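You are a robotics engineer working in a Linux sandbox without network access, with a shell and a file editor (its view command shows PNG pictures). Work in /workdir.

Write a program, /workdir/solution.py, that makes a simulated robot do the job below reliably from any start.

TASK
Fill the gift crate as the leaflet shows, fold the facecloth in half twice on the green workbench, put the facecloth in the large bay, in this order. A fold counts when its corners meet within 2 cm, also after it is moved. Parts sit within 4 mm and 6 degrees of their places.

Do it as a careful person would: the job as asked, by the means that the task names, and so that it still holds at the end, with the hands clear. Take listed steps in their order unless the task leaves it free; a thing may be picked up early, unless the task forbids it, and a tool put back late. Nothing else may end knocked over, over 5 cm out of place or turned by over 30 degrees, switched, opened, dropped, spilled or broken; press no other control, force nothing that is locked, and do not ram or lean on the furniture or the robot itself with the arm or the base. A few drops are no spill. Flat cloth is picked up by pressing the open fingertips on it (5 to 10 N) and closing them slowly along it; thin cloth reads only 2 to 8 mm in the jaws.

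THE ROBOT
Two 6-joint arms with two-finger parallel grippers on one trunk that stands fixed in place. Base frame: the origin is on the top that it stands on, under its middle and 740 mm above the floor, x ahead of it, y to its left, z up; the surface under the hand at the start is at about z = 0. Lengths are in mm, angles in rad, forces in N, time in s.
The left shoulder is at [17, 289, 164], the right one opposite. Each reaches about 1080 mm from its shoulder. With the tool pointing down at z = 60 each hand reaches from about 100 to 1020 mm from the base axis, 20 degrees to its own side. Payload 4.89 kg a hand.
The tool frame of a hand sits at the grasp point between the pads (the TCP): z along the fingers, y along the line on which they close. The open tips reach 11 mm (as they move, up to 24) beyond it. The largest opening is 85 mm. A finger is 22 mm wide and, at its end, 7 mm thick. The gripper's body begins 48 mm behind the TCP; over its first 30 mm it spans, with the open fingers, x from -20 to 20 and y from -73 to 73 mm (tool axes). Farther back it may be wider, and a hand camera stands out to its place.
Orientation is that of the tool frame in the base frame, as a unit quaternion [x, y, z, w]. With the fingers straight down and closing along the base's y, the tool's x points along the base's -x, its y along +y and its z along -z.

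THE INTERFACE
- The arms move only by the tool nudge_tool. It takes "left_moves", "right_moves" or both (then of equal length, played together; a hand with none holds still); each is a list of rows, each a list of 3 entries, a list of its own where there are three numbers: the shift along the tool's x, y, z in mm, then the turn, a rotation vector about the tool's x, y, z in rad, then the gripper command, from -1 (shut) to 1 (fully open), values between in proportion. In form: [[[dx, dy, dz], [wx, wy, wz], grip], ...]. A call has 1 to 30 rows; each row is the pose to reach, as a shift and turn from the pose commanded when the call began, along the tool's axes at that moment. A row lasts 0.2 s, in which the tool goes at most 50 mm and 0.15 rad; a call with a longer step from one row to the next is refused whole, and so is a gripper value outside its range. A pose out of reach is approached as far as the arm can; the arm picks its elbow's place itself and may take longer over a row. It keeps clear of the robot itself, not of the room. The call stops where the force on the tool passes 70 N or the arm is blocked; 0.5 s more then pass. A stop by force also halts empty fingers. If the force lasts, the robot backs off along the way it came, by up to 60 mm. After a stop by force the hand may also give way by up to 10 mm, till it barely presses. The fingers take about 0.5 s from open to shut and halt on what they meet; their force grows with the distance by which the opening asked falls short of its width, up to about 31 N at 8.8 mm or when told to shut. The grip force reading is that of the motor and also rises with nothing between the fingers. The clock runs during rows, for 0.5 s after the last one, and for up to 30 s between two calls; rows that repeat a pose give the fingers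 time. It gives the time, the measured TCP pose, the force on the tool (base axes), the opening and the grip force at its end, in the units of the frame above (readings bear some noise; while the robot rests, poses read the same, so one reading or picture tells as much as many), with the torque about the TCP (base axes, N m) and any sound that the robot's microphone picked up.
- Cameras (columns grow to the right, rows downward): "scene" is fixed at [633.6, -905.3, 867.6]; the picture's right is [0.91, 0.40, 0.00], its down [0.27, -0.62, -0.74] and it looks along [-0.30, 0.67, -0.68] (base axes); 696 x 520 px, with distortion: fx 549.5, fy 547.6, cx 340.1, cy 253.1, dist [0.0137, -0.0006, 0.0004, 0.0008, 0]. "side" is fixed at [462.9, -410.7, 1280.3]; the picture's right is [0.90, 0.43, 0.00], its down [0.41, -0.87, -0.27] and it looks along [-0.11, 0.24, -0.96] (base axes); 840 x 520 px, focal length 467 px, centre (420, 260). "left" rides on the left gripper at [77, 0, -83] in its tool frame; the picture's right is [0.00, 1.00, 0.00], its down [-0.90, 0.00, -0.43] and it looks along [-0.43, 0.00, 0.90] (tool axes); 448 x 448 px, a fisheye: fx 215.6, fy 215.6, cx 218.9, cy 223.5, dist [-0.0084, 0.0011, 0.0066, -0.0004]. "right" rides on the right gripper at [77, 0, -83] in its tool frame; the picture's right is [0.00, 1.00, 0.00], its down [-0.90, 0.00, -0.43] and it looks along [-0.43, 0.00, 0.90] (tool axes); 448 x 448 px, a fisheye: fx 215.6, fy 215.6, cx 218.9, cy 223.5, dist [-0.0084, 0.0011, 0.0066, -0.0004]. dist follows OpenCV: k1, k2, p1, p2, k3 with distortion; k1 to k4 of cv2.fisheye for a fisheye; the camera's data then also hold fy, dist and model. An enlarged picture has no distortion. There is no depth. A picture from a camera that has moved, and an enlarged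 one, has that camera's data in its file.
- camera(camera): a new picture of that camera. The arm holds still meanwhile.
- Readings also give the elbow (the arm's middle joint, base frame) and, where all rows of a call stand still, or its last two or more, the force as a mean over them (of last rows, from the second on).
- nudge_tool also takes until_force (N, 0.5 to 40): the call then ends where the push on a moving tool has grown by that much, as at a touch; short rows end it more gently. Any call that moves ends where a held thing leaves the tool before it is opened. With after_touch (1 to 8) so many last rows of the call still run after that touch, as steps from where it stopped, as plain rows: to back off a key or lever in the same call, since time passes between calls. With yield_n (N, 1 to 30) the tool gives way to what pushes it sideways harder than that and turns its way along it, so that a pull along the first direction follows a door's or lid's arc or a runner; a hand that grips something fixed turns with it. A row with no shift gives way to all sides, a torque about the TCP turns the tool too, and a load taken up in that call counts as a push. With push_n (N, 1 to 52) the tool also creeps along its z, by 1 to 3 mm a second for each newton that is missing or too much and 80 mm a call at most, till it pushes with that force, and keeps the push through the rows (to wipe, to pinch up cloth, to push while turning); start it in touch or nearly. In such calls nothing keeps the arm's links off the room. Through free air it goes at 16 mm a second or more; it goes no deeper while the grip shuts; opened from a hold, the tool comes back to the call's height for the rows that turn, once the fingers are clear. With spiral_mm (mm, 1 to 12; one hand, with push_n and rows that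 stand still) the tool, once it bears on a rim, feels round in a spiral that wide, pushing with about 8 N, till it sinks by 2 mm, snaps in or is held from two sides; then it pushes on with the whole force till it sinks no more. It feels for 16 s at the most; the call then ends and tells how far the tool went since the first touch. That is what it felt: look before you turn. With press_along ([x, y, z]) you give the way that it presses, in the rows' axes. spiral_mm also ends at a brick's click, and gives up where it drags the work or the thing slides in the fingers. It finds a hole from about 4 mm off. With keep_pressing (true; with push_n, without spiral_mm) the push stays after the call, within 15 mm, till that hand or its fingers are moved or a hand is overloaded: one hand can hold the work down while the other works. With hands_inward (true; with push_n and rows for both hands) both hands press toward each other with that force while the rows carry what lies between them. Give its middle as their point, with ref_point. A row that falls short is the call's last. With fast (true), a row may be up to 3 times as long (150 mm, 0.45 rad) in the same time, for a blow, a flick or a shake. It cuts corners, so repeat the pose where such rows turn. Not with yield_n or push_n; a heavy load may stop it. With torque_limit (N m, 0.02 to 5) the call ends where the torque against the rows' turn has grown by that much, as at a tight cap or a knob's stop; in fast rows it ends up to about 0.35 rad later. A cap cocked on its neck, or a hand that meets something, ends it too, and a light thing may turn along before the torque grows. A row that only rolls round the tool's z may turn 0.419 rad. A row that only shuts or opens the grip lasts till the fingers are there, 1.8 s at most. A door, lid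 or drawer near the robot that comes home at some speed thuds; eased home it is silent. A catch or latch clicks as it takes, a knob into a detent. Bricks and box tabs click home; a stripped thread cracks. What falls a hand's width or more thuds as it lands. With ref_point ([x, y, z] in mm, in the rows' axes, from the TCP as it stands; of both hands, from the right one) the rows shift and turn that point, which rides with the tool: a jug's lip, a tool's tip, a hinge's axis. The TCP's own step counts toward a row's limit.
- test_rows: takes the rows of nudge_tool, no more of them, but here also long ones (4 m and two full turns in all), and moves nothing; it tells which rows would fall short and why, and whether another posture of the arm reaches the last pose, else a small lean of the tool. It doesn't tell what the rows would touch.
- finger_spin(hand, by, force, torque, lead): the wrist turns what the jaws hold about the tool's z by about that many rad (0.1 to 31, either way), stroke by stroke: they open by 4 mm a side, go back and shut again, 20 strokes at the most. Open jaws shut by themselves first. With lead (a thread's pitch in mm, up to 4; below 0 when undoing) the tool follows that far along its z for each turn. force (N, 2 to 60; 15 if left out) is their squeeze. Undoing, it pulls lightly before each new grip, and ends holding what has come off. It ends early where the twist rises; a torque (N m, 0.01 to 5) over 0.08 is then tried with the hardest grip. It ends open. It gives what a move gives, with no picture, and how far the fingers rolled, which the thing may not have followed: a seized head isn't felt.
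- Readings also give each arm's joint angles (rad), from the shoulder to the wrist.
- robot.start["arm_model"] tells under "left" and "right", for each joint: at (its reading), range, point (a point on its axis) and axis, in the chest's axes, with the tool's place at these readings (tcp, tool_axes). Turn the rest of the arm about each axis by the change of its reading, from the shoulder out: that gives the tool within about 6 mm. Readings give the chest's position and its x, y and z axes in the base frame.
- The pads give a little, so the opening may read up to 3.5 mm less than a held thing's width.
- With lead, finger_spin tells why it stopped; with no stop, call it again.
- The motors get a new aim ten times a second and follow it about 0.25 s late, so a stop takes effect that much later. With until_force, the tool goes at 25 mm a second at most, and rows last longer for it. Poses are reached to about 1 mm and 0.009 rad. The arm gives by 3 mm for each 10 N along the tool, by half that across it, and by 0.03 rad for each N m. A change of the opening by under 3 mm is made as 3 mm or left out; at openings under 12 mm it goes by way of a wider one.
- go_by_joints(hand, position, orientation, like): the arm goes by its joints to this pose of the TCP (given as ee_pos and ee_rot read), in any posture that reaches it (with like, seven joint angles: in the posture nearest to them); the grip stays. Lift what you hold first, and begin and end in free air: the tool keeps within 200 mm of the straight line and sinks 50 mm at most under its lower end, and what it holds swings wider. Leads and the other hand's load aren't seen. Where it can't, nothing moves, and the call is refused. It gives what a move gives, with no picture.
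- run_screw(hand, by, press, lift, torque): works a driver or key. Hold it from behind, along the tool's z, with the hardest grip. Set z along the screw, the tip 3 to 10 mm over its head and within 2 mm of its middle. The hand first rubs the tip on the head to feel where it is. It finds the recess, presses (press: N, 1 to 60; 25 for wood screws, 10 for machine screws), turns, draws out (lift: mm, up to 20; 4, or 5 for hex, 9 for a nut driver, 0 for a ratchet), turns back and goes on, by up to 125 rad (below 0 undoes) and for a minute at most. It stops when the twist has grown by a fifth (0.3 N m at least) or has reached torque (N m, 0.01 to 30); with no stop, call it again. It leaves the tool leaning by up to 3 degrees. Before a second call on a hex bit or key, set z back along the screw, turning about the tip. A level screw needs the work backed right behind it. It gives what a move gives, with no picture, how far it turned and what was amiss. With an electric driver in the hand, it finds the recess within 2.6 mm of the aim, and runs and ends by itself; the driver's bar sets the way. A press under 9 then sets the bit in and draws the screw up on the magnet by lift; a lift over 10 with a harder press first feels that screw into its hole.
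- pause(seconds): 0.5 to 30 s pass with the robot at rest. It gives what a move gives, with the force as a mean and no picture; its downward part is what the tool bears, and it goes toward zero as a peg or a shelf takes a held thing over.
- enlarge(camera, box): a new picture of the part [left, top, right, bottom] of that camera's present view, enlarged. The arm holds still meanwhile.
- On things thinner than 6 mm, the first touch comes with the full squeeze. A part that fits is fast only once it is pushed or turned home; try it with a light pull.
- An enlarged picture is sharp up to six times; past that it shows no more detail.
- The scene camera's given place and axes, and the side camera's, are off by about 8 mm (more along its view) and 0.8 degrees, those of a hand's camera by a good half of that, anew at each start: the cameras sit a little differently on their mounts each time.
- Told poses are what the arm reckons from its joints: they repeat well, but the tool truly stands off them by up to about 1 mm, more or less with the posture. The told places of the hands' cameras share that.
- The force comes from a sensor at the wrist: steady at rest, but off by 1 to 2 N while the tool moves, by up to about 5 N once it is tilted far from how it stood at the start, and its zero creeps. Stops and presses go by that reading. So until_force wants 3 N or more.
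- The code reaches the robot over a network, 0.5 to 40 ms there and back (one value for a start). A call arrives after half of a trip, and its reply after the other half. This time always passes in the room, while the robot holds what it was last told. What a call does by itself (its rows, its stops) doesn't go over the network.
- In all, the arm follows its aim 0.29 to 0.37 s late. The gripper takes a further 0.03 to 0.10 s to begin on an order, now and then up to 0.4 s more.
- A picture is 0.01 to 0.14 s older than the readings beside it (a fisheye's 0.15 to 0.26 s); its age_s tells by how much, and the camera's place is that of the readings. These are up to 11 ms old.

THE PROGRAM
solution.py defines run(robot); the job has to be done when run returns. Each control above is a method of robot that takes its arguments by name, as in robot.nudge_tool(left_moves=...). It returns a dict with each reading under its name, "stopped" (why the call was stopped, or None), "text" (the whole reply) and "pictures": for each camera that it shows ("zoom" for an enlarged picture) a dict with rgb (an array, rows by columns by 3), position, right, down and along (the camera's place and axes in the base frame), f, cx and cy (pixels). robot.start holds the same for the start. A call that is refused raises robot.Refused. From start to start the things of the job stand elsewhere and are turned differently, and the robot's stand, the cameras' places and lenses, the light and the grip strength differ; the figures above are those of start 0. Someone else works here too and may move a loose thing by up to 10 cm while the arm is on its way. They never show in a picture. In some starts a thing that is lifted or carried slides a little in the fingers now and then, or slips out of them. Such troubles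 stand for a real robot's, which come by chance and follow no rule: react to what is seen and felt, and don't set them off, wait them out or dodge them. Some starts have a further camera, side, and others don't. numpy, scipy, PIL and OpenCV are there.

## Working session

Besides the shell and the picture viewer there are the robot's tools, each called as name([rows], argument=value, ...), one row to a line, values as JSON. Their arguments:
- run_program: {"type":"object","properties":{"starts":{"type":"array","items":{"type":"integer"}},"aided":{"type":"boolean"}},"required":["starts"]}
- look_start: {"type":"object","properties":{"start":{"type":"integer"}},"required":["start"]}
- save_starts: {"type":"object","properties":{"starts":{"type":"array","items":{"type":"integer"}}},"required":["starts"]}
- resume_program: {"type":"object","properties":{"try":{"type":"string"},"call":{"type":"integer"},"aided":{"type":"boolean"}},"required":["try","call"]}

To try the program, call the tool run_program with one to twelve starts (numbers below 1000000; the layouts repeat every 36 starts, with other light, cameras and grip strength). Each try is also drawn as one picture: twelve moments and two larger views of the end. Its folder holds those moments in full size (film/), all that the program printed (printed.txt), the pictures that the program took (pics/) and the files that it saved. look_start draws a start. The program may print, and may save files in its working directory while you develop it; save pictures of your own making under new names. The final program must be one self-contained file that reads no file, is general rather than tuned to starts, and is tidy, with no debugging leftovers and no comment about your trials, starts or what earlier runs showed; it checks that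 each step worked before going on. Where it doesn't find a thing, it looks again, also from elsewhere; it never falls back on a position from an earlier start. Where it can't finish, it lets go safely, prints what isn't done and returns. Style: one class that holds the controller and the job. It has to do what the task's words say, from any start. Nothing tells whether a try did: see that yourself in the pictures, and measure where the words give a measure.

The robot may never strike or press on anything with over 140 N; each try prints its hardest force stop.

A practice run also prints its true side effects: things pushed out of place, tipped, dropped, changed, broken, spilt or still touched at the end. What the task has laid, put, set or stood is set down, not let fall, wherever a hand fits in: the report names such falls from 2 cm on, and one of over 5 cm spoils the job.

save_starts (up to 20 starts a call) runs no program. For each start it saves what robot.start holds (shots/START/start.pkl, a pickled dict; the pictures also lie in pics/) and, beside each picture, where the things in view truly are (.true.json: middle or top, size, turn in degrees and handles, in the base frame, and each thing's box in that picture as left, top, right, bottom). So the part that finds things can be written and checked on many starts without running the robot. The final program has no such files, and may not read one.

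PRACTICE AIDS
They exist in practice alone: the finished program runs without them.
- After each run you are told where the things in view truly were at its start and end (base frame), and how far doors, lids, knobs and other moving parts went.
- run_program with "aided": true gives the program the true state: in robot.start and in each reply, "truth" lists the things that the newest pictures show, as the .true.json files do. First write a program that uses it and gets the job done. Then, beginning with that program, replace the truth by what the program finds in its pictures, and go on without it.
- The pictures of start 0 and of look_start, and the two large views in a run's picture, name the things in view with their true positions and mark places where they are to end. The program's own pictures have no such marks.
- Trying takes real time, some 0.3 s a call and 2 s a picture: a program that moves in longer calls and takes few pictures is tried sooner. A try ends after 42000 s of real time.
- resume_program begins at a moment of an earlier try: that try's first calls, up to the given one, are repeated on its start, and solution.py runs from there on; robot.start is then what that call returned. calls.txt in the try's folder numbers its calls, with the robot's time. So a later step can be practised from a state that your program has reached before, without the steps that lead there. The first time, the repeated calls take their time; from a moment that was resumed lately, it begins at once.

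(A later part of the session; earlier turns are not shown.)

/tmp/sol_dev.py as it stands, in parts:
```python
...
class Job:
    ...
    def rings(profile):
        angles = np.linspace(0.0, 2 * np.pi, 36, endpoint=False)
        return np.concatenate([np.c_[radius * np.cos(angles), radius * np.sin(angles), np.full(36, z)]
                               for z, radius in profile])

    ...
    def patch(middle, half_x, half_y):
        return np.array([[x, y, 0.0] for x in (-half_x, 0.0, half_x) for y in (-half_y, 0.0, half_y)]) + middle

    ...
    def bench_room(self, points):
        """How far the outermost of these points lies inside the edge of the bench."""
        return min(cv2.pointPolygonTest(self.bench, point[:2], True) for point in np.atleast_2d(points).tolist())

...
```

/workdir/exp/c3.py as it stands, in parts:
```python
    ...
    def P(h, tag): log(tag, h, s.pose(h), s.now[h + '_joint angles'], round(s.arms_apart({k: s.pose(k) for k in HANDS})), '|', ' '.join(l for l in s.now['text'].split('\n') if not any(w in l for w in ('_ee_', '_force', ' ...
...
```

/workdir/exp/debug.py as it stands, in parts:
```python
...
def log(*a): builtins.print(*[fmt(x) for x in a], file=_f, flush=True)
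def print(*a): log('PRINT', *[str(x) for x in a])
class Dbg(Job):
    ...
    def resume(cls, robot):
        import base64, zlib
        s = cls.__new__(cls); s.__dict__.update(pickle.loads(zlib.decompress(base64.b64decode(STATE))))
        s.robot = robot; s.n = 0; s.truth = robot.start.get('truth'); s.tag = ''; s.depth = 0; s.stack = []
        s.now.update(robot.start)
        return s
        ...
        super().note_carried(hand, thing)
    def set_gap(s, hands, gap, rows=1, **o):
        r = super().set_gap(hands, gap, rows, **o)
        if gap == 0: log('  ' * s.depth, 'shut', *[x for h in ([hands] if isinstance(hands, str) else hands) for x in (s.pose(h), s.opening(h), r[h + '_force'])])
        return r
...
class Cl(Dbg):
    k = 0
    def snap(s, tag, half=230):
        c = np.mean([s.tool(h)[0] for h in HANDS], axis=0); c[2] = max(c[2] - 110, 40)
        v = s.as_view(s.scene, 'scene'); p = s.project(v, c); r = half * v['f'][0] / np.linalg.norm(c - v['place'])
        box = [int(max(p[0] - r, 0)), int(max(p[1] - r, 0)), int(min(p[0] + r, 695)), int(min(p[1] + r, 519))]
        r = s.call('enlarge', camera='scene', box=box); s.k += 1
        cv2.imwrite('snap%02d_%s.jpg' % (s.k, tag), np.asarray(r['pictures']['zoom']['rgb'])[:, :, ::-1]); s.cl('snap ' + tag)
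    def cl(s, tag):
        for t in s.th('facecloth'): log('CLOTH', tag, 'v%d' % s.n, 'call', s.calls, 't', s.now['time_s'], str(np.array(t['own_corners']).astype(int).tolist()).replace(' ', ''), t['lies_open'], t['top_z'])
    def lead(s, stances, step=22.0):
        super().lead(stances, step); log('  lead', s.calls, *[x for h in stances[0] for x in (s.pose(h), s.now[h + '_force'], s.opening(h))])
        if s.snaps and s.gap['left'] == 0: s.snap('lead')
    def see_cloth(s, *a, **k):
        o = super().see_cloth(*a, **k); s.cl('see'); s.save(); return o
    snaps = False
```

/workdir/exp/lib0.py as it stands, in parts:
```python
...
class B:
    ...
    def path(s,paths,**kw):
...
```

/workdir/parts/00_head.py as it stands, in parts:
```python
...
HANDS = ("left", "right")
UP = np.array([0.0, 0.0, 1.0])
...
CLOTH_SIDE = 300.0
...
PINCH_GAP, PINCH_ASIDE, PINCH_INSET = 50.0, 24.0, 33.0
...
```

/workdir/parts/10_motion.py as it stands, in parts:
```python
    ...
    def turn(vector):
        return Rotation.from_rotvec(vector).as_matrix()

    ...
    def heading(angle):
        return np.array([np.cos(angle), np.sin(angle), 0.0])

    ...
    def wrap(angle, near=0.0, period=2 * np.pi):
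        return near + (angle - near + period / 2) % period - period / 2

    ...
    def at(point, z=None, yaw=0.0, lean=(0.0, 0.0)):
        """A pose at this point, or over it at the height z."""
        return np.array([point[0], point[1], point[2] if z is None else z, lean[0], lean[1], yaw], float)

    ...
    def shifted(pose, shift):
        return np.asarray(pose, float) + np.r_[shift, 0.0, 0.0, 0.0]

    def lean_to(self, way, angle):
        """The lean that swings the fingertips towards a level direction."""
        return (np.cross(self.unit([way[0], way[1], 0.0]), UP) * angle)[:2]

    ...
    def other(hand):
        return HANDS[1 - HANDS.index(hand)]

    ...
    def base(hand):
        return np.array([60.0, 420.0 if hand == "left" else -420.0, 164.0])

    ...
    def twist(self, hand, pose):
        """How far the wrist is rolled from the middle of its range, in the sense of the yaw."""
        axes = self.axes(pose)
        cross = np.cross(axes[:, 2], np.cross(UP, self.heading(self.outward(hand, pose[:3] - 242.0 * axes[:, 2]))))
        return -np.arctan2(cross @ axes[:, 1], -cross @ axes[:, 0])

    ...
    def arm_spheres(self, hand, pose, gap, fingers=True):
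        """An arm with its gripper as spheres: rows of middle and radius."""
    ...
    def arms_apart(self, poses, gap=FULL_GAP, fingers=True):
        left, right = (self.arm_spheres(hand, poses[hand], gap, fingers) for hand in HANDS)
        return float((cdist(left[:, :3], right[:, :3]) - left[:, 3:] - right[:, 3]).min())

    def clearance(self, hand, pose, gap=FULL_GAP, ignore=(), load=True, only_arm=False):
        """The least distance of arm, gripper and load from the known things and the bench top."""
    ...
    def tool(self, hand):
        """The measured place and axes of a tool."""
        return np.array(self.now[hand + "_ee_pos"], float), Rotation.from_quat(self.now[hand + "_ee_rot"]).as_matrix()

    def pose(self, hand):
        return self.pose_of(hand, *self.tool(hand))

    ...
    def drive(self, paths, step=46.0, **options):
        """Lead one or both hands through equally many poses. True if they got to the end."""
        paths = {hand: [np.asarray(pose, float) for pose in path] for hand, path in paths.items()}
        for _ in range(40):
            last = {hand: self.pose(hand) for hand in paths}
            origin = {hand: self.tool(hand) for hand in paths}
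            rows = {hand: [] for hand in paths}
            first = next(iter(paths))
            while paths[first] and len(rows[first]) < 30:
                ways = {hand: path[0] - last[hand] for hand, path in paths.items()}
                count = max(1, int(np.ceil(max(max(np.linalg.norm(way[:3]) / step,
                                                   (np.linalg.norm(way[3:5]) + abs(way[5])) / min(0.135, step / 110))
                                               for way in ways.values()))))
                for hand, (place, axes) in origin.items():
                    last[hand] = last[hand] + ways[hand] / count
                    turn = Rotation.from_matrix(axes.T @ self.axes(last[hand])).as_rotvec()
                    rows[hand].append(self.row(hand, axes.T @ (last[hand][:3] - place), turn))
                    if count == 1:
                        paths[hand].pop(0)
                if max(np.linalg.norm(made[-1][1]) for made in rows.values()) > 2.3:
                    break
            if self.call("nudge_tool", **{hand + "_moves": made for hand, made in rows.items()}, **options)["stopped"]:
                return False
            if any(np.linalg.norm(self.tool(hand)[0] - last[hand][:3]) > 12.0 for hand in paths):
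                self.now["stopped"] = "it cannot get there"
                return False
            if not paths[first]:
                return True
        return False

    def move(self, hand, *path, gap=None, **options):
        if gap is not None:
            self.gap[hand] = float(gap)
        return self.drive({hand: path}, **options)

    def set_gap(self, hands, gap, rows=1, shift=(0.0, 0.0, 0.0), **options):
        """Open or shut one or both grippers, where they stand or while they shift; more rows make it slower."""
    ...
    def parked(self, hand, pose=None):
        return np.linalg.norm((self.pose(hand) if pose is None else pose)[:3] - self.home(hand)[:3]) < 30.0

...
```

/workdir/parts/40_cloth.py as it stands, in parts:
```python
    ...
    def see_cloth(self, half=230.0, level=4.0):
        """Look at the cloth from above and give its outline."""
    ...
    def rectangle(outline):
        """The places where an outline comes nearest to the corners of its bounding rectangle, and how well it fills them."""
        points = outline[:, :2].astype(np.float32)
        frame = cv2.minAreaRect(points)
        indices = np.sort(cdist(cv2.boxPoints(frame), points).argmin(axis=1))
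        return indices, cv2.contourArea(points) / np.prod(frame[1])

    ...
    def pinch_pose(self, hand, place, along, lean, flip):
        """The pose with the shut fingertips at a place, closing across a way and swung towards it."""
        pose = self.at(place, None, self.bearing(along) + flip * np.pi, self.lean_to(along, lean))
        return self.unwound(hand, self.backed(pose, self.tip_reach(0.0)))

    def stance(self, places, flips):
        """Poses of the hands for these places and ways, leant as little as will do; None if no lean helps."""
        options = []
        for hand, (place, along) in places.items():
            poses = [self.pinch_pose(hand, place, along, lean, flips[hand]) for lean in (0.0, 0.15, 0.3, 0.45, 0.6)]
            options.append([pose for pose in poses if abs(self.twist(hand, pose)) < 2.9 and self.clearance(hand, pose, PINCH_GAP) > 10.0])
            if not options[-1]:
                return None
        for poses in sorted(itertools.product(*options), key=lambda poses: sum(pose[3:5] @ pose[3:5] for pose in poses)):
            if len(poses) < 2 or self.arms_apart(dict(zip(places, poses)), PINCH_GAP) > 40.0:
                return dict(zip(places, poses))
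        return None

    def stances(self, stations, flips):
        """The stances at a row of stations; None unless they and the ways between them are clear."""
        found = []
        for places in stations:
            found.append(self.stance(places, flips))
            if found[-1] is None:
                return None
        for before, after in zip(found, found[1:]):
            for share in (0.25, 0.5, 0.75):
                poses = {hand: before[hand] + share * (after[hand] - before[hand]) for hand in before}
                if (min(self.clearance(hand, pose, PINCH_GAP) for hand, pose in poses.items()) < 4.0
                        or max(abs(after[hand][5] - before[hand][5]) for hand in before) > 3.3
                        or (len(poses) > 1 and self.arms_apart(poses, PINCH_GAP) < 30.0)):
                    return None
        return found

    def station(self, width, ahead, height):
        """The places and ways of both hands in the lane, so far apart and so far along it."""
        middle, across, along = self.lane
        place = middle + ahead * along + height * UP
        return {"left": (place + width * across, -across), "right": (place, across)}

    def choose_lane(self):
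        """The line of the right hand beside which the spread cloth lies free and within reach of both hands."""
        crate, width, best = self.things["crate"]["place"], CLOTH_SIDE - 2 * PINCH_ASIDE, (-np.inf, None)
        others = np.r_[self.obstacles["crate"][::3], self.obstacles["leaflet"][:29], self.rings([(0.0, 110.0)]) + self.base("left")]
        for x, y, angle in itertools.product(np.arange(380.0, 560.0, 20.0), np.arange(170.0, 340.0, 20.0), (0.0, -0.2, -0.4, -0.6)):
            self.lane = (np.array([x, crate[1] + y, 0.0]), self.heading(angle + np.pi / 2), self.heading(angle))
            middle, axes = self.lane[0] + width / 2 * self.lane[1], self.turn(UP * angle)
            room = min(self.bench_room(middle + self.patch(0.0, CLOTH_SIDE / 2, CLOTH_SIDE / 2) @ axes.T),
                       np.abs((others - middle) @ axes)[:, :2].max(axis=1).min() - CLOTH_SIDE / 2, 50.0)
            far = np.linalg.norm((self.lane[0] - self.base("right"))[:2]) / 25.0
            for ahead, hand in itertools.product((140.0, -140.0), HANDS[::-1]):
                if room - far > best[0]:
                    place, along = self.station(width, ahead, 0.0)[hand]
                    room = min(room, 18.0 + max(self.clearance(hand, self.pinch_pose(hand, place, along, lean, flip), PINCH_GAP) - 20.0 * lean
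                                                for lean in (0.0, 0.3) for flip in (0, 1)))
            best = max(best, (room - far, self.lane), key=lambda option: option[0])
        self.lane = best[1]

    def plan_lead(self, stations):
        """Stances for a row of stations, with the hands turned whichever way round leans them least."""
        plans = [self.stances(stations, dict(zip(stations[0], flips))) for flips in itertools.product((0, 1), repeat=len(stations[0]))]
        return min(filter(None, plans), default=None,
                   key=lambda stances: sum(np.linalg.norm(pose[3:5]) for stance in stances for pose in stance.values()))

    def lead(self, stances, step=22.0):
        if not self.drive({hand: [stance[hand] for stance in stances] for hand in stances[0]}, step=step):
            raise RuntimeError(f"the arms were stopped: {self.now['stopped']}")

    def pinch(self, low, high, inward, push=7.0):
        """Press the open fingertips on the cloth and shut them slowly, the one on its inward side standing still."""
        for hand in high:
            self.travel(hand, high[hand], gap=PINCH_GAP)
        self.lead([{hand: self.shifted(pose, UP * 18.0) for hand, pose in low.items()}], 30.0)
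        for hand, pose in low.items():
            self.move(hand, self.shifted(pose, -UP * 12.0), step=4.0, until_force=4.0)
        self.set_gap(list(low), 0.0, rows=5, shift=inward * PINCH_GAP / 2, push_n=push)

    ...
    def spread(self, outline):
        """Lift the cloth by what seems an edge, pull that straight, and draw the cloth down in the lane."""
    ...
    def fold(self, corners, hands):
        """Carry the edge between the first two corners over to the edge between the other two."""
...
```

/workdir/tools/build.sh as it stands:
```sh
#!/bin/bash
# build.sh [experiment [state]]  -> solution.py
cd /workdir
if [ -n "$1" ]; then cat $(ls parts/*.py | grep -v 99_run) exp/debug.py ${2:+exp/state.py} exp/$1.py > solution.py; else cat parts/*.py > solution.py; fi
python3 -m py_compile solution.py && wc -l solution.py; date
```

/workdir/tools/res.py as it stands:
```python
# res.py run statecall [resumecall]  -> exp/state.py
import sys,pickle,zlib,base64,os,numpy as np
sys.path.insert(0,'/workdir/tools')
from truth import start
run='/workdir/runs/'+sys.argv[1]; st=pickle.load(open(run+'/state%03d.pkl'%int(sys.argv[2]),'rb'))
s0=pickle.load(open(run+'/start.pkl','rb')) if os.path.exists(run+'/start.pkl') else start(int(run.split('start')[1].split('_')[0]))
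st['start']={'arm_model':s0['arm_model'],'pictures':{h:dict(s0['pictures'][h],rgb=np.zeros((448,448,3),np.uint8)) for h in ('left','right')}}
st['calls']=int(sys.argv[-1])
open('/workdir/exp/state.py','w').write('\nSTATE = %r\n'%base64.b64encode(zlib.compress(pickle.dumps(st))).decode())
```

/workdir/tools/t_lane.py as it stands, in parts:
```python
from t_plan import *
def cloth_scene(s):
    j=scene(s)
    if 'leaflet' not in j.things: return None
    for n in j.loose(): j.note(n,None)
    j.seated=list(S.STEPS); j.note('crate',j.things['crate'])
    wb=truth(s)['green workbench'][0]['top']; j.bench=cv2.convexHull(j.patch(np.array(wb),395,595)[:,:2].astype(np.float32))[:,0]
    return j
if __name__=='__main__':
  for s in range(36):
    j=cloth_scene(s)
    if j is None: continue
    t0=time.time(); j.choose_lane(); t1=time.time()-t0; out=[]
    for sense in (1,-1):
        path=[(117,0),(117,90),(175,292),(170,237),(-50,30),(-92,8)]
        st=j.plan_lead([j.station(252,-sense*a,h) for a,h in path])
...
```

```bash
cd /workdir && python3 - <<'E'
p='parts/40_cloth.py'; s=open(p).read()
a=s.index('    def choose_lane('); b=s.index('    def plan_lead(')
new='''    def choose_lane(self):
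        """The line of the right hand beside which the spread cloth lies free and within reach of both hands."""
        crate, width, best = self.things["crate"]["place"], CLOTH_SIDE - 2 * PINCH_ASIDE, (-np.inf, None)
        others = np.r_[self.obstacles["crate"][::3], self.obstacles["leaflet"][:29], self.rings([(0.0, 110.0)]) + self.base("left")]
        for x, y, angle in itertools.product(np.arange(400.0, 560.0, 20.0), np.arange(170.0, 340.0, 20.0), (0.0, -0.2, -0.4, -0.6)):
            self.lane = (np.array([x, crate[1] + y, 0.0]), self.heading(angle + np.pi / 2), self.heading(angle))
            middle, axes = self.lane[0] + width / 2 * self.lane[1], self.turn(UP * angle)
            room = min(self.bench_room(middle + self.patch(0.0, CLOTH_SIDE / 2, CLOTH_SIDE / 2) @ axes.T),
                       np.abs((others - middle) @ axes)[:, :2].max(axis=1).min() - CLOTH_SIDE / 2, 50.0)
            far = np.linalg.norm((self.lane[0] - self.base("right"))[:2]) / 25.0
            for (ahead, height), sense, hand in itertools.product(((140.0, 0.0), (185.0, 290.0)), (1, -1), HANDS[::-1]):
                if room - far > best[0]:
                    place, along = self.station(width, sense * ahead, height)[hand]
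                    room = min(room, 18.0 + max(self.clearance(hand, self.pinch_pose(hand, place, along, lean, 0), PINCH_GAP) - 15.0 * lean
                                                for lean in (0.0, 0.3, 0.45)))
            best = max(best, (room - far, self.lane), key=lambda option: option[0])
        self.lane = best[1]

'''
open(p,'w').write(s[:a]+new+s[b:])
E
cd tools && python3 t_lane.py
```

```text
0 [400. 220.] -0.4 [None, '00 00 00 00 00 00'] 0.6 0.4
1 [440. 276.] -0.4 ['00 00 00 00 00 00', '00 00 01 01 00 00'] 1.2 0.6
2 [400. 219.] -0.4 [None, '00 00 00 00 00 00'] 0.7 0.5
3 [440. 201.] -0.4 ['00 00 00 00 00 00', '00 00 00 00 00 00'] 1.0 0.6
4 [460. 308.] -0.4 ['00 00 01 01 00 01', '01 00 02 01 00 00'] 1.6 0.6
8 [400. 234.] -0.2 [None, '00 00 01 00 00 00'] 0.6 0.6
9 [420. 252.] -0.2 [None, '00 00 01 00 00 00'] 0.5 0.7
10 [400. 266.] -0.6 [None, None] 1.0 0.2
11 [400. 197.] -0.4 [None, '00 00 00 00 00 00'] 0.3 0.5
12 [400. 253.] -0.2 [None, '00 00 01 00 00 02'] 0.6 0.6
14 [400. 229.] -0.4 [None, '00 00 00 00 00 00'] 0.5 0.4
15 [440. 266.] -0.2 [None, '00 00 02 01 00 00'] 0.9 0.7
16 [440. 248.] -0.4 ['00 00 00 00 00 00', '00 00 01 00 00 00'] 1.1 0.7
17 [400. 148.] -0.4 ['00 00 00 00 00 00', '00 00 00 00 00 00'] 0.5 0.7
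18 [440. 277.] 0.0 [None, '00 00 03 02 00 00'] 1.0 0.8
19 [480. 283.] -0.2 ['00 00 00 00 00 00', '00 00 03 02 00 00'] 1.3 1.0
22 [420. 210.] -0.4 ['00 00 00 00 00 00', '00 00 00 00 00 00'] 1.0 0.7
23 [420. 270.] -0.2 [None, '00 00 01 01 00 00'] 0.6 0.6
24 [440. 240.] -0.2 ['00 02 00 00 00 00', '00 00 01 01 00 00'] 0.6 1.0
25 [400. 206.] -0.2 [None, '00 00 00 00 00 00'] 0.5 0.8
26 [440. 215.] -0.4 ['00 00 00 00 00 00', '00 00 00 00 00 00'] 1.2 0.7
28 [440. 260.] -0.4 ['00 00 00 00 00 00', '00 00 01 00 00 00'] 1.3 0.7
29 [460. 162.] -0.2 ['00 00 00 00 00 00', '00 00 00 00 00 00'] 0.5 1.1
30 [400. 180.] -0.4 [None, '00 00 00 00 00 00'] 0.4 0.5
31 [440. 281.] -0.6 [None, '00 00 00 00 00 00'] 1.2 0.4
33 [460. 165.] -0.2 ['00 00 00 00 00 00', '00 00 00 00 00 00'] 0.5 1.0
34 [500. 214.] -0.2 ['00 00 00 00 00 00', '00 00 02 01 00 00'] 1.4 1.1
35 [420. 246.] -0.2 [None, '00 00 01 00 00 00'] 0.8 0.6
```

```bash
cd /workdir/tools && cat > /tmp/t.py <<'E'
import sys; sys.path.insert(0,'/workdir/tools')
from t_lane import *
for s in (0,9,10,23):
    j=cloth_scene(s); j.choose_lane()
    for a,h in ((-117,0),(-117,90),(-175,292),(-170,237),(50,30),(92,8),(117,0)):
        st=j.station(252,a,h); P={k:j.pinch_pose(k,*st[k],0,0) for k in st}
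        print(s,a,h,[round(j.clearance(k,P[k],50)) for k in P],[round(j.twist(k,P[k]),1) for k in P],round(j.arms_apart(P,50)), P['left'][:2].round())
E
python3 /tmp/t.py
```

```text
0 -117 0 [51, 26] [np.float64(-2.6), np.float64(0.1)] 35 [390. 498.]
0 -117 90 [102, 49] [np.float64(-2.6), np.float64(0.1)] 14 [390. 498.]
0 -175 292 [61, 61] [np.float64(-2.8), np.float64(0.0)] 42 [337. 520.]
0 -170 237 [64, 62] [np.float64(-2.8), np.float64(0.0)] 24 [342. 518.]
0 50 30 [81, 57] [np.float64(-2.3), np.float64(0.3)] 104 [544. 433.]
0 92 8 [59, 43] [np.float64(-2.2), np.float64(0.4)] 109 [583. 416.]
0 117 0 [51, 34] [np.float64(-2.2), np.float64(0.4)] 112 [606. 407.]
9 -117 0 [51, 30] [np.float64(-2.5), np.float64(0.3)] 33 [355. 522.]
9 -117 90 [82, 45] [np.float64(-2.5), np.float64(0.3)] 10 [355. 522.]
9 -175 292 [38, 60] [np.float64(-2.7), np.float64(0.2)] 37 [299. 534.]
9 -170 237 [37, 61] [np.float64(-2.7), np.float64(0.3)] 23 [303. 533.]
9 50 30 [70, 57] [np.float64(-2.2), np.float64(0.5)] 111 [519. 489.]
9 92 8 [59, 36] [np.float64(-2.2), np.float64(0.6)] 117 [560. 481.]
9 117 0 [51, 25] [np.float64(-2.1), np.float64(0.6)] 120 [585. 476.]
10 -117 0 [51, -2] [np.float64(-2.8), np.float64(-0.1)] 27 [446. 540.]
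10 -117 90 [102, 19] [np.float64(-2.8), np.float64(-0.1)] 30 [446. 540.]
10 -175 292 [102, -1000] [np.float64(-3.0), np.float64(-0.2)] 72 [398. 573.]
10 -170 237 [102, 4] [np.float64(-3.0), np.float64(-0.2)] 25 [402. 570.]
10 50 30 [81, 32] [np.float64(-2.5), np.float64(0.1)] 84 [584. 446.]
10 92 8 [59, 20] [np.float64(-2.4), np.float64(0.2)] 90 [618. 422.]
10 117 0 [51, 13] [np.float64(-2.4), np.float64(0.2)] 93 [639. 408.]
23 -117 0 [51, 26] [np.float64(-2.6), np.float64(0.3)] 26 [355. 540.]
23 -117 90 [52, 35] [np.float64(-2.6), np.float64(0.3)] 3 [355. 540.]
23 -175 292 [26, 46] [np.float64(-2.8), np.float64(0.2)] 32 [299. 552.]
23 -170 237 [26, 48] [np.float64(-2.8), np.float64(0.2)] 16 [303. 551.]
23 50 30 [32, 46] [np.float64(-2.2), np.float64(0.5)] 108 [519. 507.]
23 92 8 [32, 25] [np.float64(-2.2), np.float64(0.6)] 113 [560. 499.]
23 117 0 [32, 13] [np.float64(-2.2), np.float64(0.6)] 116 [585. 494.]
```

```bash
cd /workdir/tools && cat > /tmp/t.py <<'E'
import sys; sys.path.insert(0,'/workdir/tools')
from t_lane import *
from scipy.spatial.distance import cdist
for s in (9,23):
    j=cloth_scene(s); j.choose_lane()
    for a,h in ((-117,90),(-170,237)):
      for ll,lr in ((0,0),(0,.3),(.3,0),(-.3,0),(0,-.3)):
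        st=j.station(252,a,h); P={k:j.pinch_pose(k,*st[k],l,0) for k,l in zip(st,(ll,lr))}
        L,R=(j.arm_spheres(k,P[k],50) for k in S.HANDS); D=cdist(L[:,:3],R[:,:3])-L[:,3:]-R[:,3]; i,k=np.unravel_index(D.argmin(),D.shape)
        print(s,a,h,ll,lr,round(D.min()),L[i].round(),R[k].round())
E
python3 /tmp/t.py
```

```text
9 -117 90 0 0 10 [171. 307. 164.  62.] [266. 283. 169.  26.]
9 -117 90 0 0.3 14 [171. 307. 164.  62.] [261. 260. 165.  26.]
9 -117 90 0.3 0 2 [184. 322. 164.  62.] [266. 283. 169.  26.]
9 -117 90 -0.3 0 30 [148. 288. 164.  62.] [266. 283. 169.  26.]
9 -117 90 0 -0.3 11 [288. 449. 356.  43.] [325. 361. 341.  43.]
9 -170 237 0 0 23 [143. 298. 231.  52.] [229. 291. 251.  14.]
9 -170 237 0 0.3 15 [123. 270. 276.  52.] [209. 271. 312.  26.]
9 -170 237 0.3 0 -8 [149. 296. 290.  52.] [214. 294. 316.  26.]
9 -170 237 -0.3 0 17 [222. 384. 466.  43.] [258. 295. 503.  43.]
9 -170 237 0 -0.3 -6 [240. 443. 503.  43.] [273. 372. 488.  43.]
23 -117 90 0 0 3 [176. 312. 164.  62.] [266. 301. 169.  26.]
23 -117 90 0 0.3 4 [176. 312. 164.  62.] [261. 278. 165.  26.]
23 -117 90 0.3 0 -6 [187. 327. 164.  62.] [266. 301. 169.  26.]
23 -117 90 -0.3 0 23 [155. 294. 164.  62.] [266. 301. 169.  26.]
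23 -117 90 0 -0.3 7 [291. 464. 356.  43.] [325. 379. 341.  43.]
23 -170 237 0 0 16 [149. 303. 233.  52.] [229. 309. 251.  14.]
23 -170 237 0 0.3 8 [131. 275. 278.  52.] [209. 289. 312.  26.]
23 -170 237 0.3 0 -13 [154. 302. 292.  52.] [214. 312. 316.  26.]
23 -170 237 -0.3 0 12 [227. 398. 465.  43.] [258. 313. 503.  43.]
23 -170 237 0 -0.3 17 [158. 317. 210.  52.] [230. 313. 250.  14.]
```

```bash
cd /workdir && python3 - <<'E'
p='parts/40_cloth.py'; s=open(p).read()
a=s.index('            for (ahead, height), sense, hand'); b=s.index('            best = max(best, (room')
new='''            for ahead, height in ((-170.0, 240.0), (125.0, 0.0), (-125.0, 0.0), (-125.0, 90.0), (175.0, 290.0), (-175.0, 290.0)):
                if room - far > best[0]:
                    room = min(room, max(self.stance_room(self.station(width, ahead, height), lean) - 15.0 * lean for lean in (0.0, 0.2, 0.45)))
'''
s=s[:a]+new+s[b:]
s=s.replace('''    def choose_lane(''','''    def stance_room(self, places, lean):
        poses = {hand: self.pinch_pose(hand, *places[hand], lean * (hand == "right"), 0) for hand in HANDS}
        return min(self.arms_apart(poses, PINCH_GAP), *(self.clearance(hand, poses[hand], PINCH_GAP) + 25.0 for hand in HANDS))

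    def choose_lane(''')
s=s.replace("- CLOTH_SIDE / 2, 50.0)","- CLOTH_SIDE / 2, 35.0) + 20.0").replace("abs(self.twist(hand, pose)) < 2.9 and ","").replace("> 40.0:\n                return dict(zip(places","> 32.0:\n                return dict(zip(places").replace("self.arms_apart(poses, PINCH_GAP) < 30.0","self.arms_apart(poses, PINCH_GAP) < 24.0")
open(p,'w').write(s)
E
cd tools && python3 t_lane.py
```

```text
0 [440. 220.] -0.2 ['00 00 00 00 00 00', '00 00 01 00 00 00'] 2.4 1.0
1 [440. 276.] -0.4 ['00 00 00 00 00 00', '00 00 01 01 00 00'] 2.9 0.8
2 [420. 199.] -0.4 ['00 00 00 00 00 00', '00 00 00 00 00 00'] 2.0 0.9
3 [420. 201.] -0.6 ['00 00 00 00 00 00', '00 00 00 00 00 00'] 2.1 0.6
4 [460. 308.] -0.4 ['00 00 01 01 00 01', '01 00 02 01 00 00'] 3.1 0.9
8 [440. 194.] -0.2 ['00 00 00 00 00 00', '00 00 00 00 00 00'] 2.5 1.1
9 [460. 232.] -0.2 ['00 00 00 00 00 00', '00 00 01 01 00 00'] 2.0 1.1
10 [420. 266.] -0.6 [None, None] 3.4 0.2
11 [420. 157.] -0.2 ['00 00 00 00 00 00', '00 00 00 00 00 00'] 0.7 1.0
12 [440. 173.] -0.2 ['00 00 00 00 00 00', '00 00 00 00 00 00'] 1.8 1.1
14 [420. 189.] -0.2 ['00 00 00 00 00 00', '00 00 00 00 00 00'] 1.6 1.1
15 [480. 206.] 0.0 ['00 00 00 00 00 00', '00 00 02 01 00 00'] 2.4 1.2
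16 [460. 248.] -0.4 ['00 00 00 00 00 00', '00 00 01 00 00 00'] 2.5 0.9
17 [420. 128.] -0.4 ['00 00 00 00 00 00', '00 00 00 00 00 00'] 1.6 1.2
18 [460. 237.] -0.2 ['00 00 00 00 00 00', '00 00 02 01 00 00'] 1.5 1.1
19 [480. 243.] -0.2 ['00 00 00 00 00 00', '00 00 02 01 00 00'] 1.8 1.1
22 [440. 210.] -0.4 ['00 00 00 00 00 00', '00 00 00 00 00 00'] 2.0 0.9
23 [460. 210.] 0.0 ['00 00 00 00 00 00', '01 00 02 02 00 00'] 2.1 1.2
24 [480. 180.] 0.0 ['00 00 00 00 00 00', '00 00 02 01 00 00'] 1.6 1.1
25 [420. 186.] -0.2 ['00 00 00 00 00 00', '00 00 00 00 00 00'] 1.7 1.1
26 [420. 195.] -0.6 ['00 00 00 00 00 00', '00 00 00 00 00 00'] 2.0 0.6
28 [460. 260.] -0.4 ['00 00 00 00 00 00', '00 00 01 00 00 00'] 2.8 0.8
29 [440. 142.] -0.2 ['00 00 00 00 00 00', '00 00 00 00 00 00'] 1.2 1.1
30 [420. 160.] -0.2 ['00 00 00 00 00 00', '00 00 00 00 00 00'] 1.6 1.0
31 [440. 261.] -0.4 ['00 00 00 00 00 00', '00 00 01 00 00 00'] 2.9 0.9
33 [440. 145.] -0.2 ['00 00 00 00 00 00', '00 00 00 00 00 00'] 1.1 1.1
34 [480. 214.] -0.2 ['00 00 00 00 00 00', '00 00 02 01 00 00'] 1.8 1.1
35 [460. 226.] -0.2 ['00 00 00 00 00 00', '00 00 01 01 00 00'] 1.4 1.0
```

```bash
cd /workdir && python3 - <<'E'
p='parts/10_motion.py'; s=open(p).read()
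old='''        for _ in range(40):
            last = {hand: self.pose(hand) for hand in paths}
'''
new='''        last = {hand: self.pose(hand) for hand in paths}
        for _ in range(40):
            last = {hand: self.near(self.pose(hand), last[hand]) for hand in paths}
'''
assert old in s; s=s.replace(old,new)
s=s.replace('''    def lean_to(self''','''    def near(self, pose, other):
        """The same pose with its yaw changed by whole turns to that of another."""
        return self.at(pose, None, self.wrap(pose[5], other[5]), pose[3:5])

    def lean_to(self''')
open(p,'w').write(s)
p='parts/40_cloth.py'; s=open(p).read()
s=s.replace('''                poses = {hand: before[hand] + share * (after[hand] - before[hand]) for hand in before}
''','''                poses = {hand: pose + share * (self.near(after[hand], pose) - pose) for hand, pose in before.items()}
''').replace('''                        or max(abs(after[hand][5] - before[hand][5]) for hand in before) > 3.3
''','')
s=s.replace('''        if not self.drive({hand: [stance[hand] for stance in stances] for hand in stances[0]}, step=step):
''','''        paths = {hand: [self.pose(hand)] for hand in stances[0]}
        for stance, (hand, path) in itertools.product(stances, paths.items()):
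            path.append(self.near(stance[hand], path[-1]))
        if not self.drive({hand: path[1:] for hand, path in paths.items()}, step=step):
''').replace("self.move(hand, self.shifted(pose, -UP * 12.0), step=4.0, until_force=4.0)","self.move(hand, self.near(self.shifted(pose, -UP * 12.0), self.pose(hand)), step=4.0, until_force=4.0)")
open(p,'w').write(s)
p='exp/debug.py'; s=open(p).read()
s=s.replace("def set_gap(s, hands, gap, rows=1, **o):\n        r = super().set_gap(hands, gap, rows, **o)","def set_gap(s, hands, gap, rows=1, **o):\n        r = super().set_gap(hands, gap, rows, **o)\n        if gap > 0 and 'shift' in o and getattr(s, 'snaps', 0): s.snap('open')")
s=s.replace("c = np.mean([s.tool(h)[0] for h in HANDS], axis=0); c[2] = max(c[2] - 110, 40)","c = np.mean([s.tool(h)[0] for h in HANDS if h == 'left' or not s.parked(h)], axis=0); c[2] = max(c[2] - 110, 20); half = s.half")
s=s.replace("    snaps = False","    snaps = False; half = 230\n    def quad(s, o):\n        idx, fill = s.rectangle(o); P = o[idx]; log('RECT', P[:, :2].round(), np.linalg.norm(P - np.roll(P, -1, 0), axis=1), fill); return P")
open(p,'w').write(s)
E
cat > exp/c4.py <<'E'

def run(robot):
    s = Cl.resume(robot); s.snaps = False
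    try:
        s.choose_lane(); log('LANE', s.lane)
        o = s.see_cloth(); log('WIDTH', s.spread(o))
        P = s.quad(s.see_cloth()); s.snaps = True; s.half = 190
        k = np.argmax([(P[i] + P[(i + 1) % 4]) @ s.lane[2] for i in range(4)]); P = np.roll(P, -k, 0)
        s.fold(P, HANDS[::-1])
        s.quad(s.see_cloth())
    except Exception: log(traceback.format_exc())
    log('END', s.calls, s.now['time_s'])
E
python3 tools/res.py 015_start1 50; tools/build.sh c4 state
```

```text
1798 solution.py
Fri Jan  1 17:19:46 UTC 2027
```

resume_program(try="015_start1", call=50, aided=true)

```text
start 1: the program ran to its end; ended at 212 s after 35 calls; force stops 0; side effects: none; picture: runs/017_start1/film.png
truly, at the start (base frame, mm): pine gift crate middle [558.0, 6.0, 20.0], turned 95.0 degrees; long divider middle [550.0, -183.0, 26.0], turned 180.0 degrees; short divider middle [649.0, -240.0, 26.0], turned 90.0 degrees; short divider middle [583.0, -240.0, 26.0], turned 90.0 degrees; short divider middle [517.0, -240.0, 26.0], turned 90.0 degrees; short divider middle [451.0, -240.0, 26.0], turned 90.0 degrees; pink serum bottle middle [649.0, -472.0, 42.0], turned 16.0 degrees; teal toner flask middle [743.0, -223.0, 48.0], turned -59.0 degrees; orange sun lotion bottle middle [569.0, -469.0, 20.0], turned 175.0 degrees; purple night cream jar middle [413.0, -454.0, 28.0], turned -86.0 degrees; blue cleanser bottle middle [600.0, -310.0, 47.0], turned -180.0 degrees; facecloth middle [524.0, 361.0, 23.0], its own corners [[501.0, 292.0, 3.0], [581.0, 358.0, 3.0], [535.0, 511.0, 3.0], [458.0, 282.0, 3.0]], 30% lying open; green workbench top [350.0, 80.0, 0.0], turned 90.0 degrees; large bay top [585.0, 8.0, 5.0], turned 95.0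 degrees; board of gift parts middle [550.0, -280.0, 8.0], turned 90.0 degrees; gift set leaflet middle [236.0, -42.0, 133.0], turned 76.0 degrees
truly, at the end (base frame, mm): pine gift crate middle [558.0, 6.0, 20.0], turned 95.0 degrees; long divider middle [550.0, -183.0, 26.0], turned 180.0 degrees; short divider middle [649.0, -240.0, 26.0], turned 90.0 degrees; short divider middle [583.0, -240.0, 26.0], turned 90.0 degrees; short divider middle [517.0, -240.0, 26.0], turned 90.0 degrees; short divider middle [451.0, -240.0, 26.0], turned 90.0 degrees; pink serum bottle middle [649.0, -472.0, 42.0], turned 16.0 degrees; teal toner flask middle [743.0, -223.0, 48.0], turned -59.0 degrees; orange sun lotion bottle middle [569.0, -469.0, 20.0], turned 175.0 degrees; purple night cream jar middle [413.0, -454.0, 28.0], turned -86.0 degrees; blue cleanser bottle middle [600.0, -310.0, 47.0], turned -180.0 degrees; facecloth middle [423.0, 424.0, 8.0], its own corners [[367.0, 286.0, 16.0], [488.0, 547.0, 16.0], [418.0, 584.0, 3.0], [310.0, 307.0, 3.0]], 46% lying open; green workbench top [350.0, 80.0, 0.0], turned 90.0 degrees; large bay top [585.0, 8.0, 5.0], turned 95.0 degrees; board of gift parts middle [550.0, -280.0, 8.0], turned 90.0 degrees
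```

```bash
cd /workdir && ls runs | tail -3 && grep -E "lead|CLOTH|shut|WIDTH|RECT|LANE|Error|END|STOP" runs/017_start1/log.txt | cut -c1-230; cd tools && python3 sn.py 4 380 017_start1
```

```text
015_start9
016_start9
017_start1
LANE [[440.0, 275.07, 0.0], [0.39, 0.92, 0.0], [0.92, -0.39, 0.0]]
CLOTH see v1 call 52 t 115.7 [[461,187,3],[605,446,4],[372,569,3],[354,282,3]] 0.8 30.0
  lead 57 [561.2, 437.9, 42.4, 0.01, -0.0, -2.06] [-0.1, 0.7, 0.1] 50.4 [441.8, 223.9, 42.2, -0.0, -0.0, 1.01] [0.0, -0.1, 0.2] 50.4
 STOP 58  the force on the tool changed by as much as was a [561.7, 436.6, 24.6, 0.0, 0.0, -2.06] [-0.1, 0.9, 2.8]
 STOP 59  the force on the tool changed by as much as was a [441.8, 223.8, 24.8, -0.0, -0.0, 1.01] [0.0, -0.4, 2.9]
 shut [562.6, 436.8, 28.9, 0.01, 0.0, -2.06] 6.7 [1.3, 0.4, 7.3] [442.1, 225.0, 28.1, 0.0, 0.0, 1.01] 6.5 [-0.6, 1.9, 6.3]
  lead 61 [373.6, 568.5, 313.1, 0.0, -0.0, -1.97] [-0.7, -0.9, -1.0] 4.8 [277.9, 343.4, 311.8, -0.01, -0.0, 1.17] [0.7, 1.1, -0.4] 6.0
 STOP 62  the force on the tool changed by as much as was a [374.9, 572.5, 311.9, -0.01, 0.0, -1.98] [-1.5, -2.5, -0.7]
  lead 63 [620.2, 464.3, 33.0, -0.0, -0.0, -1.97] [-2.4, -1.6, 3.3] 4.8 [524.7, 237.9, 32.4, -0.0, -0.0, 1.17] [0.2, 1.9, 0.4] 6.0
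  lead 65 [637.7, 456.3, 141.8, -0.0, -0.0, -1.97] [0.7, 0.9, -0.4] 58.3 [542.4, 228.9, 141.9, -0.01, 0.0, 1.17] [0.3, -0.2, 0.0] 58.8
WIDTH 241.78
CLOTH see v2 call 68 t 172.4 [[558,202,6],[673,466,4],[413,586,3],[296,313,3]] 0.98 14.0
RECT [[411.0, 586.0], [295.0, 314.0], [557.0, 203.0], [669.0, 467.0]] [295.15, 283.87, 286.9, 284.8] 0.97
  lead 72 [535.3, 237.8, 41.7, -0.01, -0.01, 1.16] [-0.2, 0.0, -0.1] 49.7 [629.9, 457.9, 42.2, -0.0, 0.0, -1.97] [-0.1, -0.1, 0.4] 50.4
 STOP 73  the force on the tool changed by as much as was a [535.8, 238.3, 25.5, 0.0, 0.0, 1.16] [-0.4, 0.0, 2.3]
 STOP 74  the force on the tool changed by as much as was a [630.6, 458.1, 24.6, -0.0, 0.0, -1.97] [-0.4, 0.5, 2.5]
 shut [514.9, 248.2, 27.8, -0.0, -0.0, 1.16] 6.7 [3.2, -0.7, 8.4] [608.7, 468.2, 27.3, -0.0, -0.01, -1.98] 6.7 [2.2, -1.4, 8.4]
  lead 76 [430.3, 281.4, 109.0, 0.01, 0.01, 1.17] [0.7, 0.7, -0.6] 6.7 [525.8, 505.3, 108.9, 0.0, 0.0, -1.97] [-0.3, -0.4, 0.1] 6.7
CLOTH snap lead v2 call 77 t 197.6 [[432,255,86],[547,519,73],[418,585,3],[301,313,3]] 0.53 111.0
  lead 78 [350.3, 316.9, 40.0, 0.0, 0.0, 1.16] [1.0, 2.3, 3.3] 6.7 [446.3, 542.6, 39.0, -0.01, 0.0, -1.97] [-0.9, -1.4, 1.3] 6.7
CLOTH snap lead v2 call 79 t 200.4 [[352,290,17],[472,553,16],[417,586,3],[301,313,3]] 0.47 41.0
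CLOTH snap open v2 call 81 t 202.4 [[367,286,16],[488,547,16],[418,584,3],[310,307,3]] 0.46 24.0
  lead 82 [350.2, 315.9, 148.4, -0.0, 0.0, 1.16] [0.1, -0.4, -1.0] 57.6 [446.9, 543.2, 148.4, -0.0, -0.0, -1.97] [0.0, 0.2, -0.2] 58.3
CLOTH see v3 call 85 t 212.4 [[367,286,16],[488,547,16],[418,584,3],[310,307,3]] 0.46 24.0
RECT [[418.0, 582.0], [310.0, 307.0], [427.0, 260.0], [538.0, 535.0]] [295.36, 125.56, 297.13, 129.05] 0.93
END 85 212.4Traceback (most recent call last):
  File "/workdir/tools/sn.py", line 11, in <module>
    k+=1; im=cv2.imread(glob.glob(run+'/snap%02d_*'%k)[0])
                        ~~~~~~~~~~~~~~~~~~~~~~~~~~~~~~^^^
IndexError: list index out of range
```

View /workdir/view/a.png

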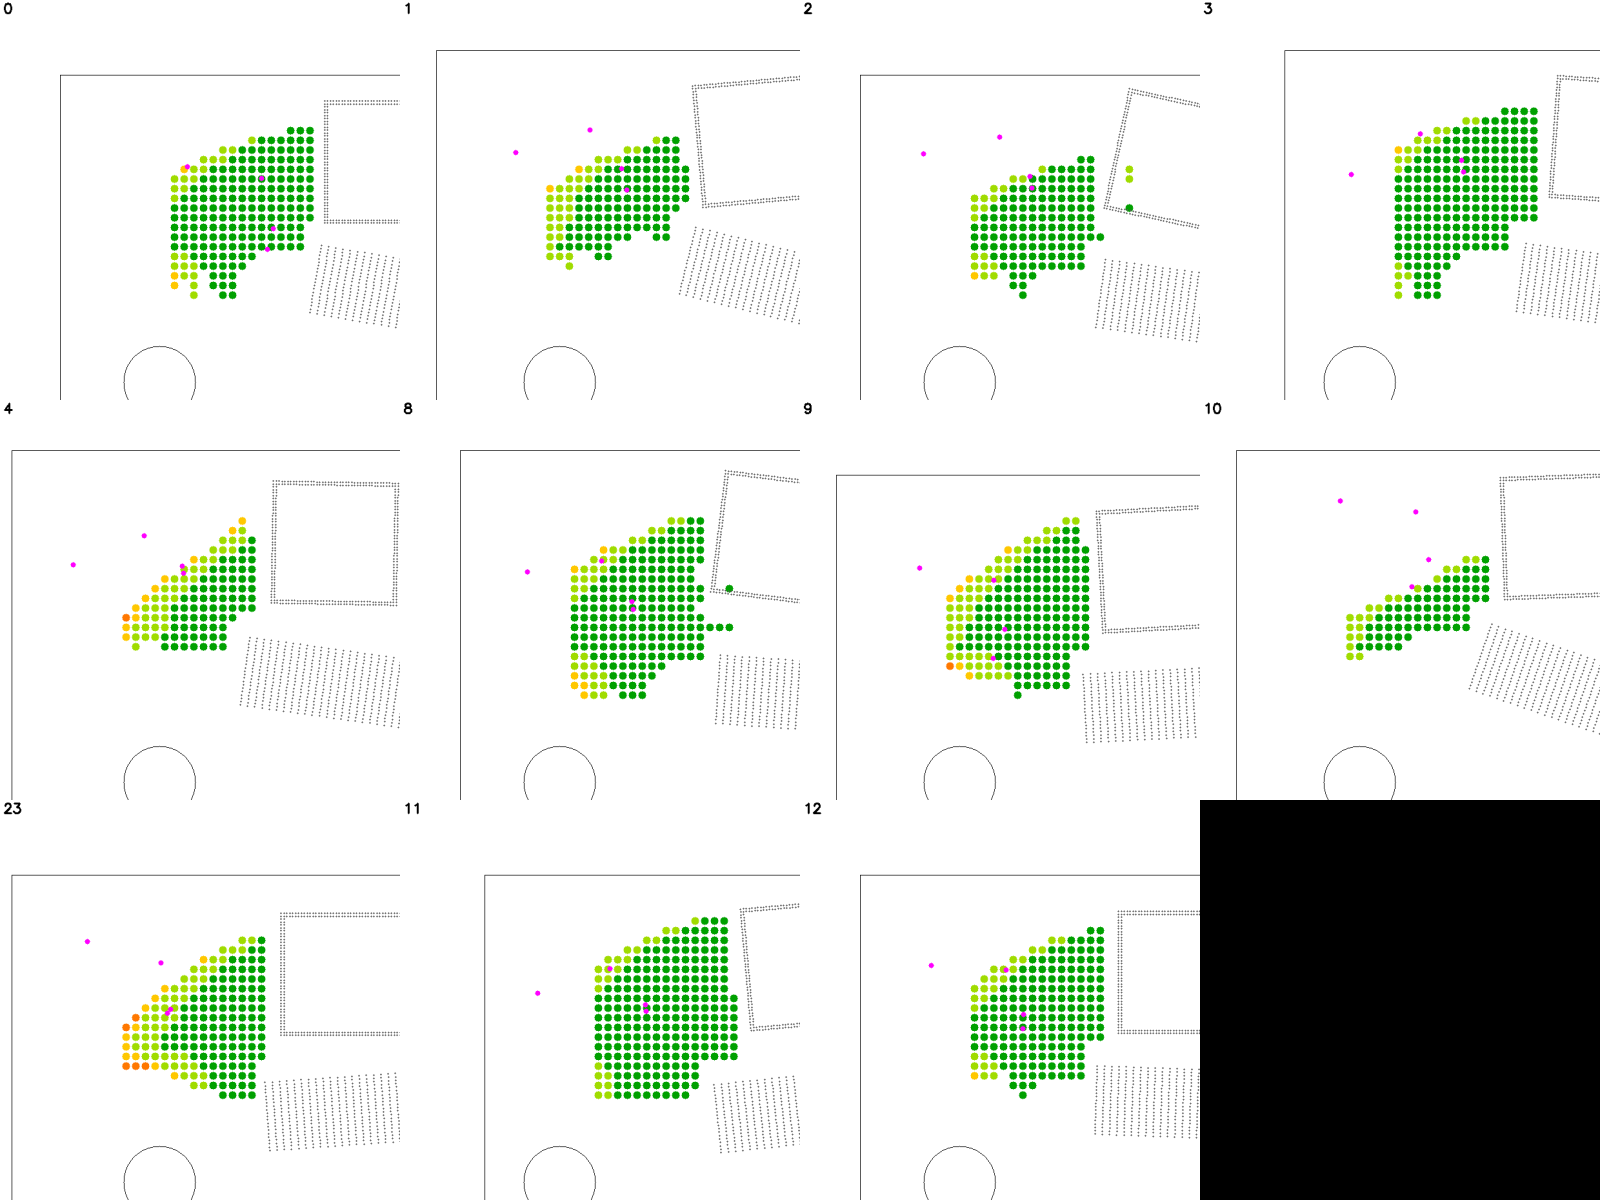

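```bash
cd /workdir/tools && sed -i "s|im=cv2.imread(glob.glob(run+'/snap%02d_\*'%k)\[0\])|im=cv2.imread(sorted(glob.glob(run+'/snap*'))[k-1])|" sn.py && rm -f ../view/a.png && python3 sn.py 4 380 017_start1:1:6 && ls -la ../view/a.png
```

```text
-rw-r--r-- 1 agent agent 993360 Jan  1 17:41 ../view/a.png
```

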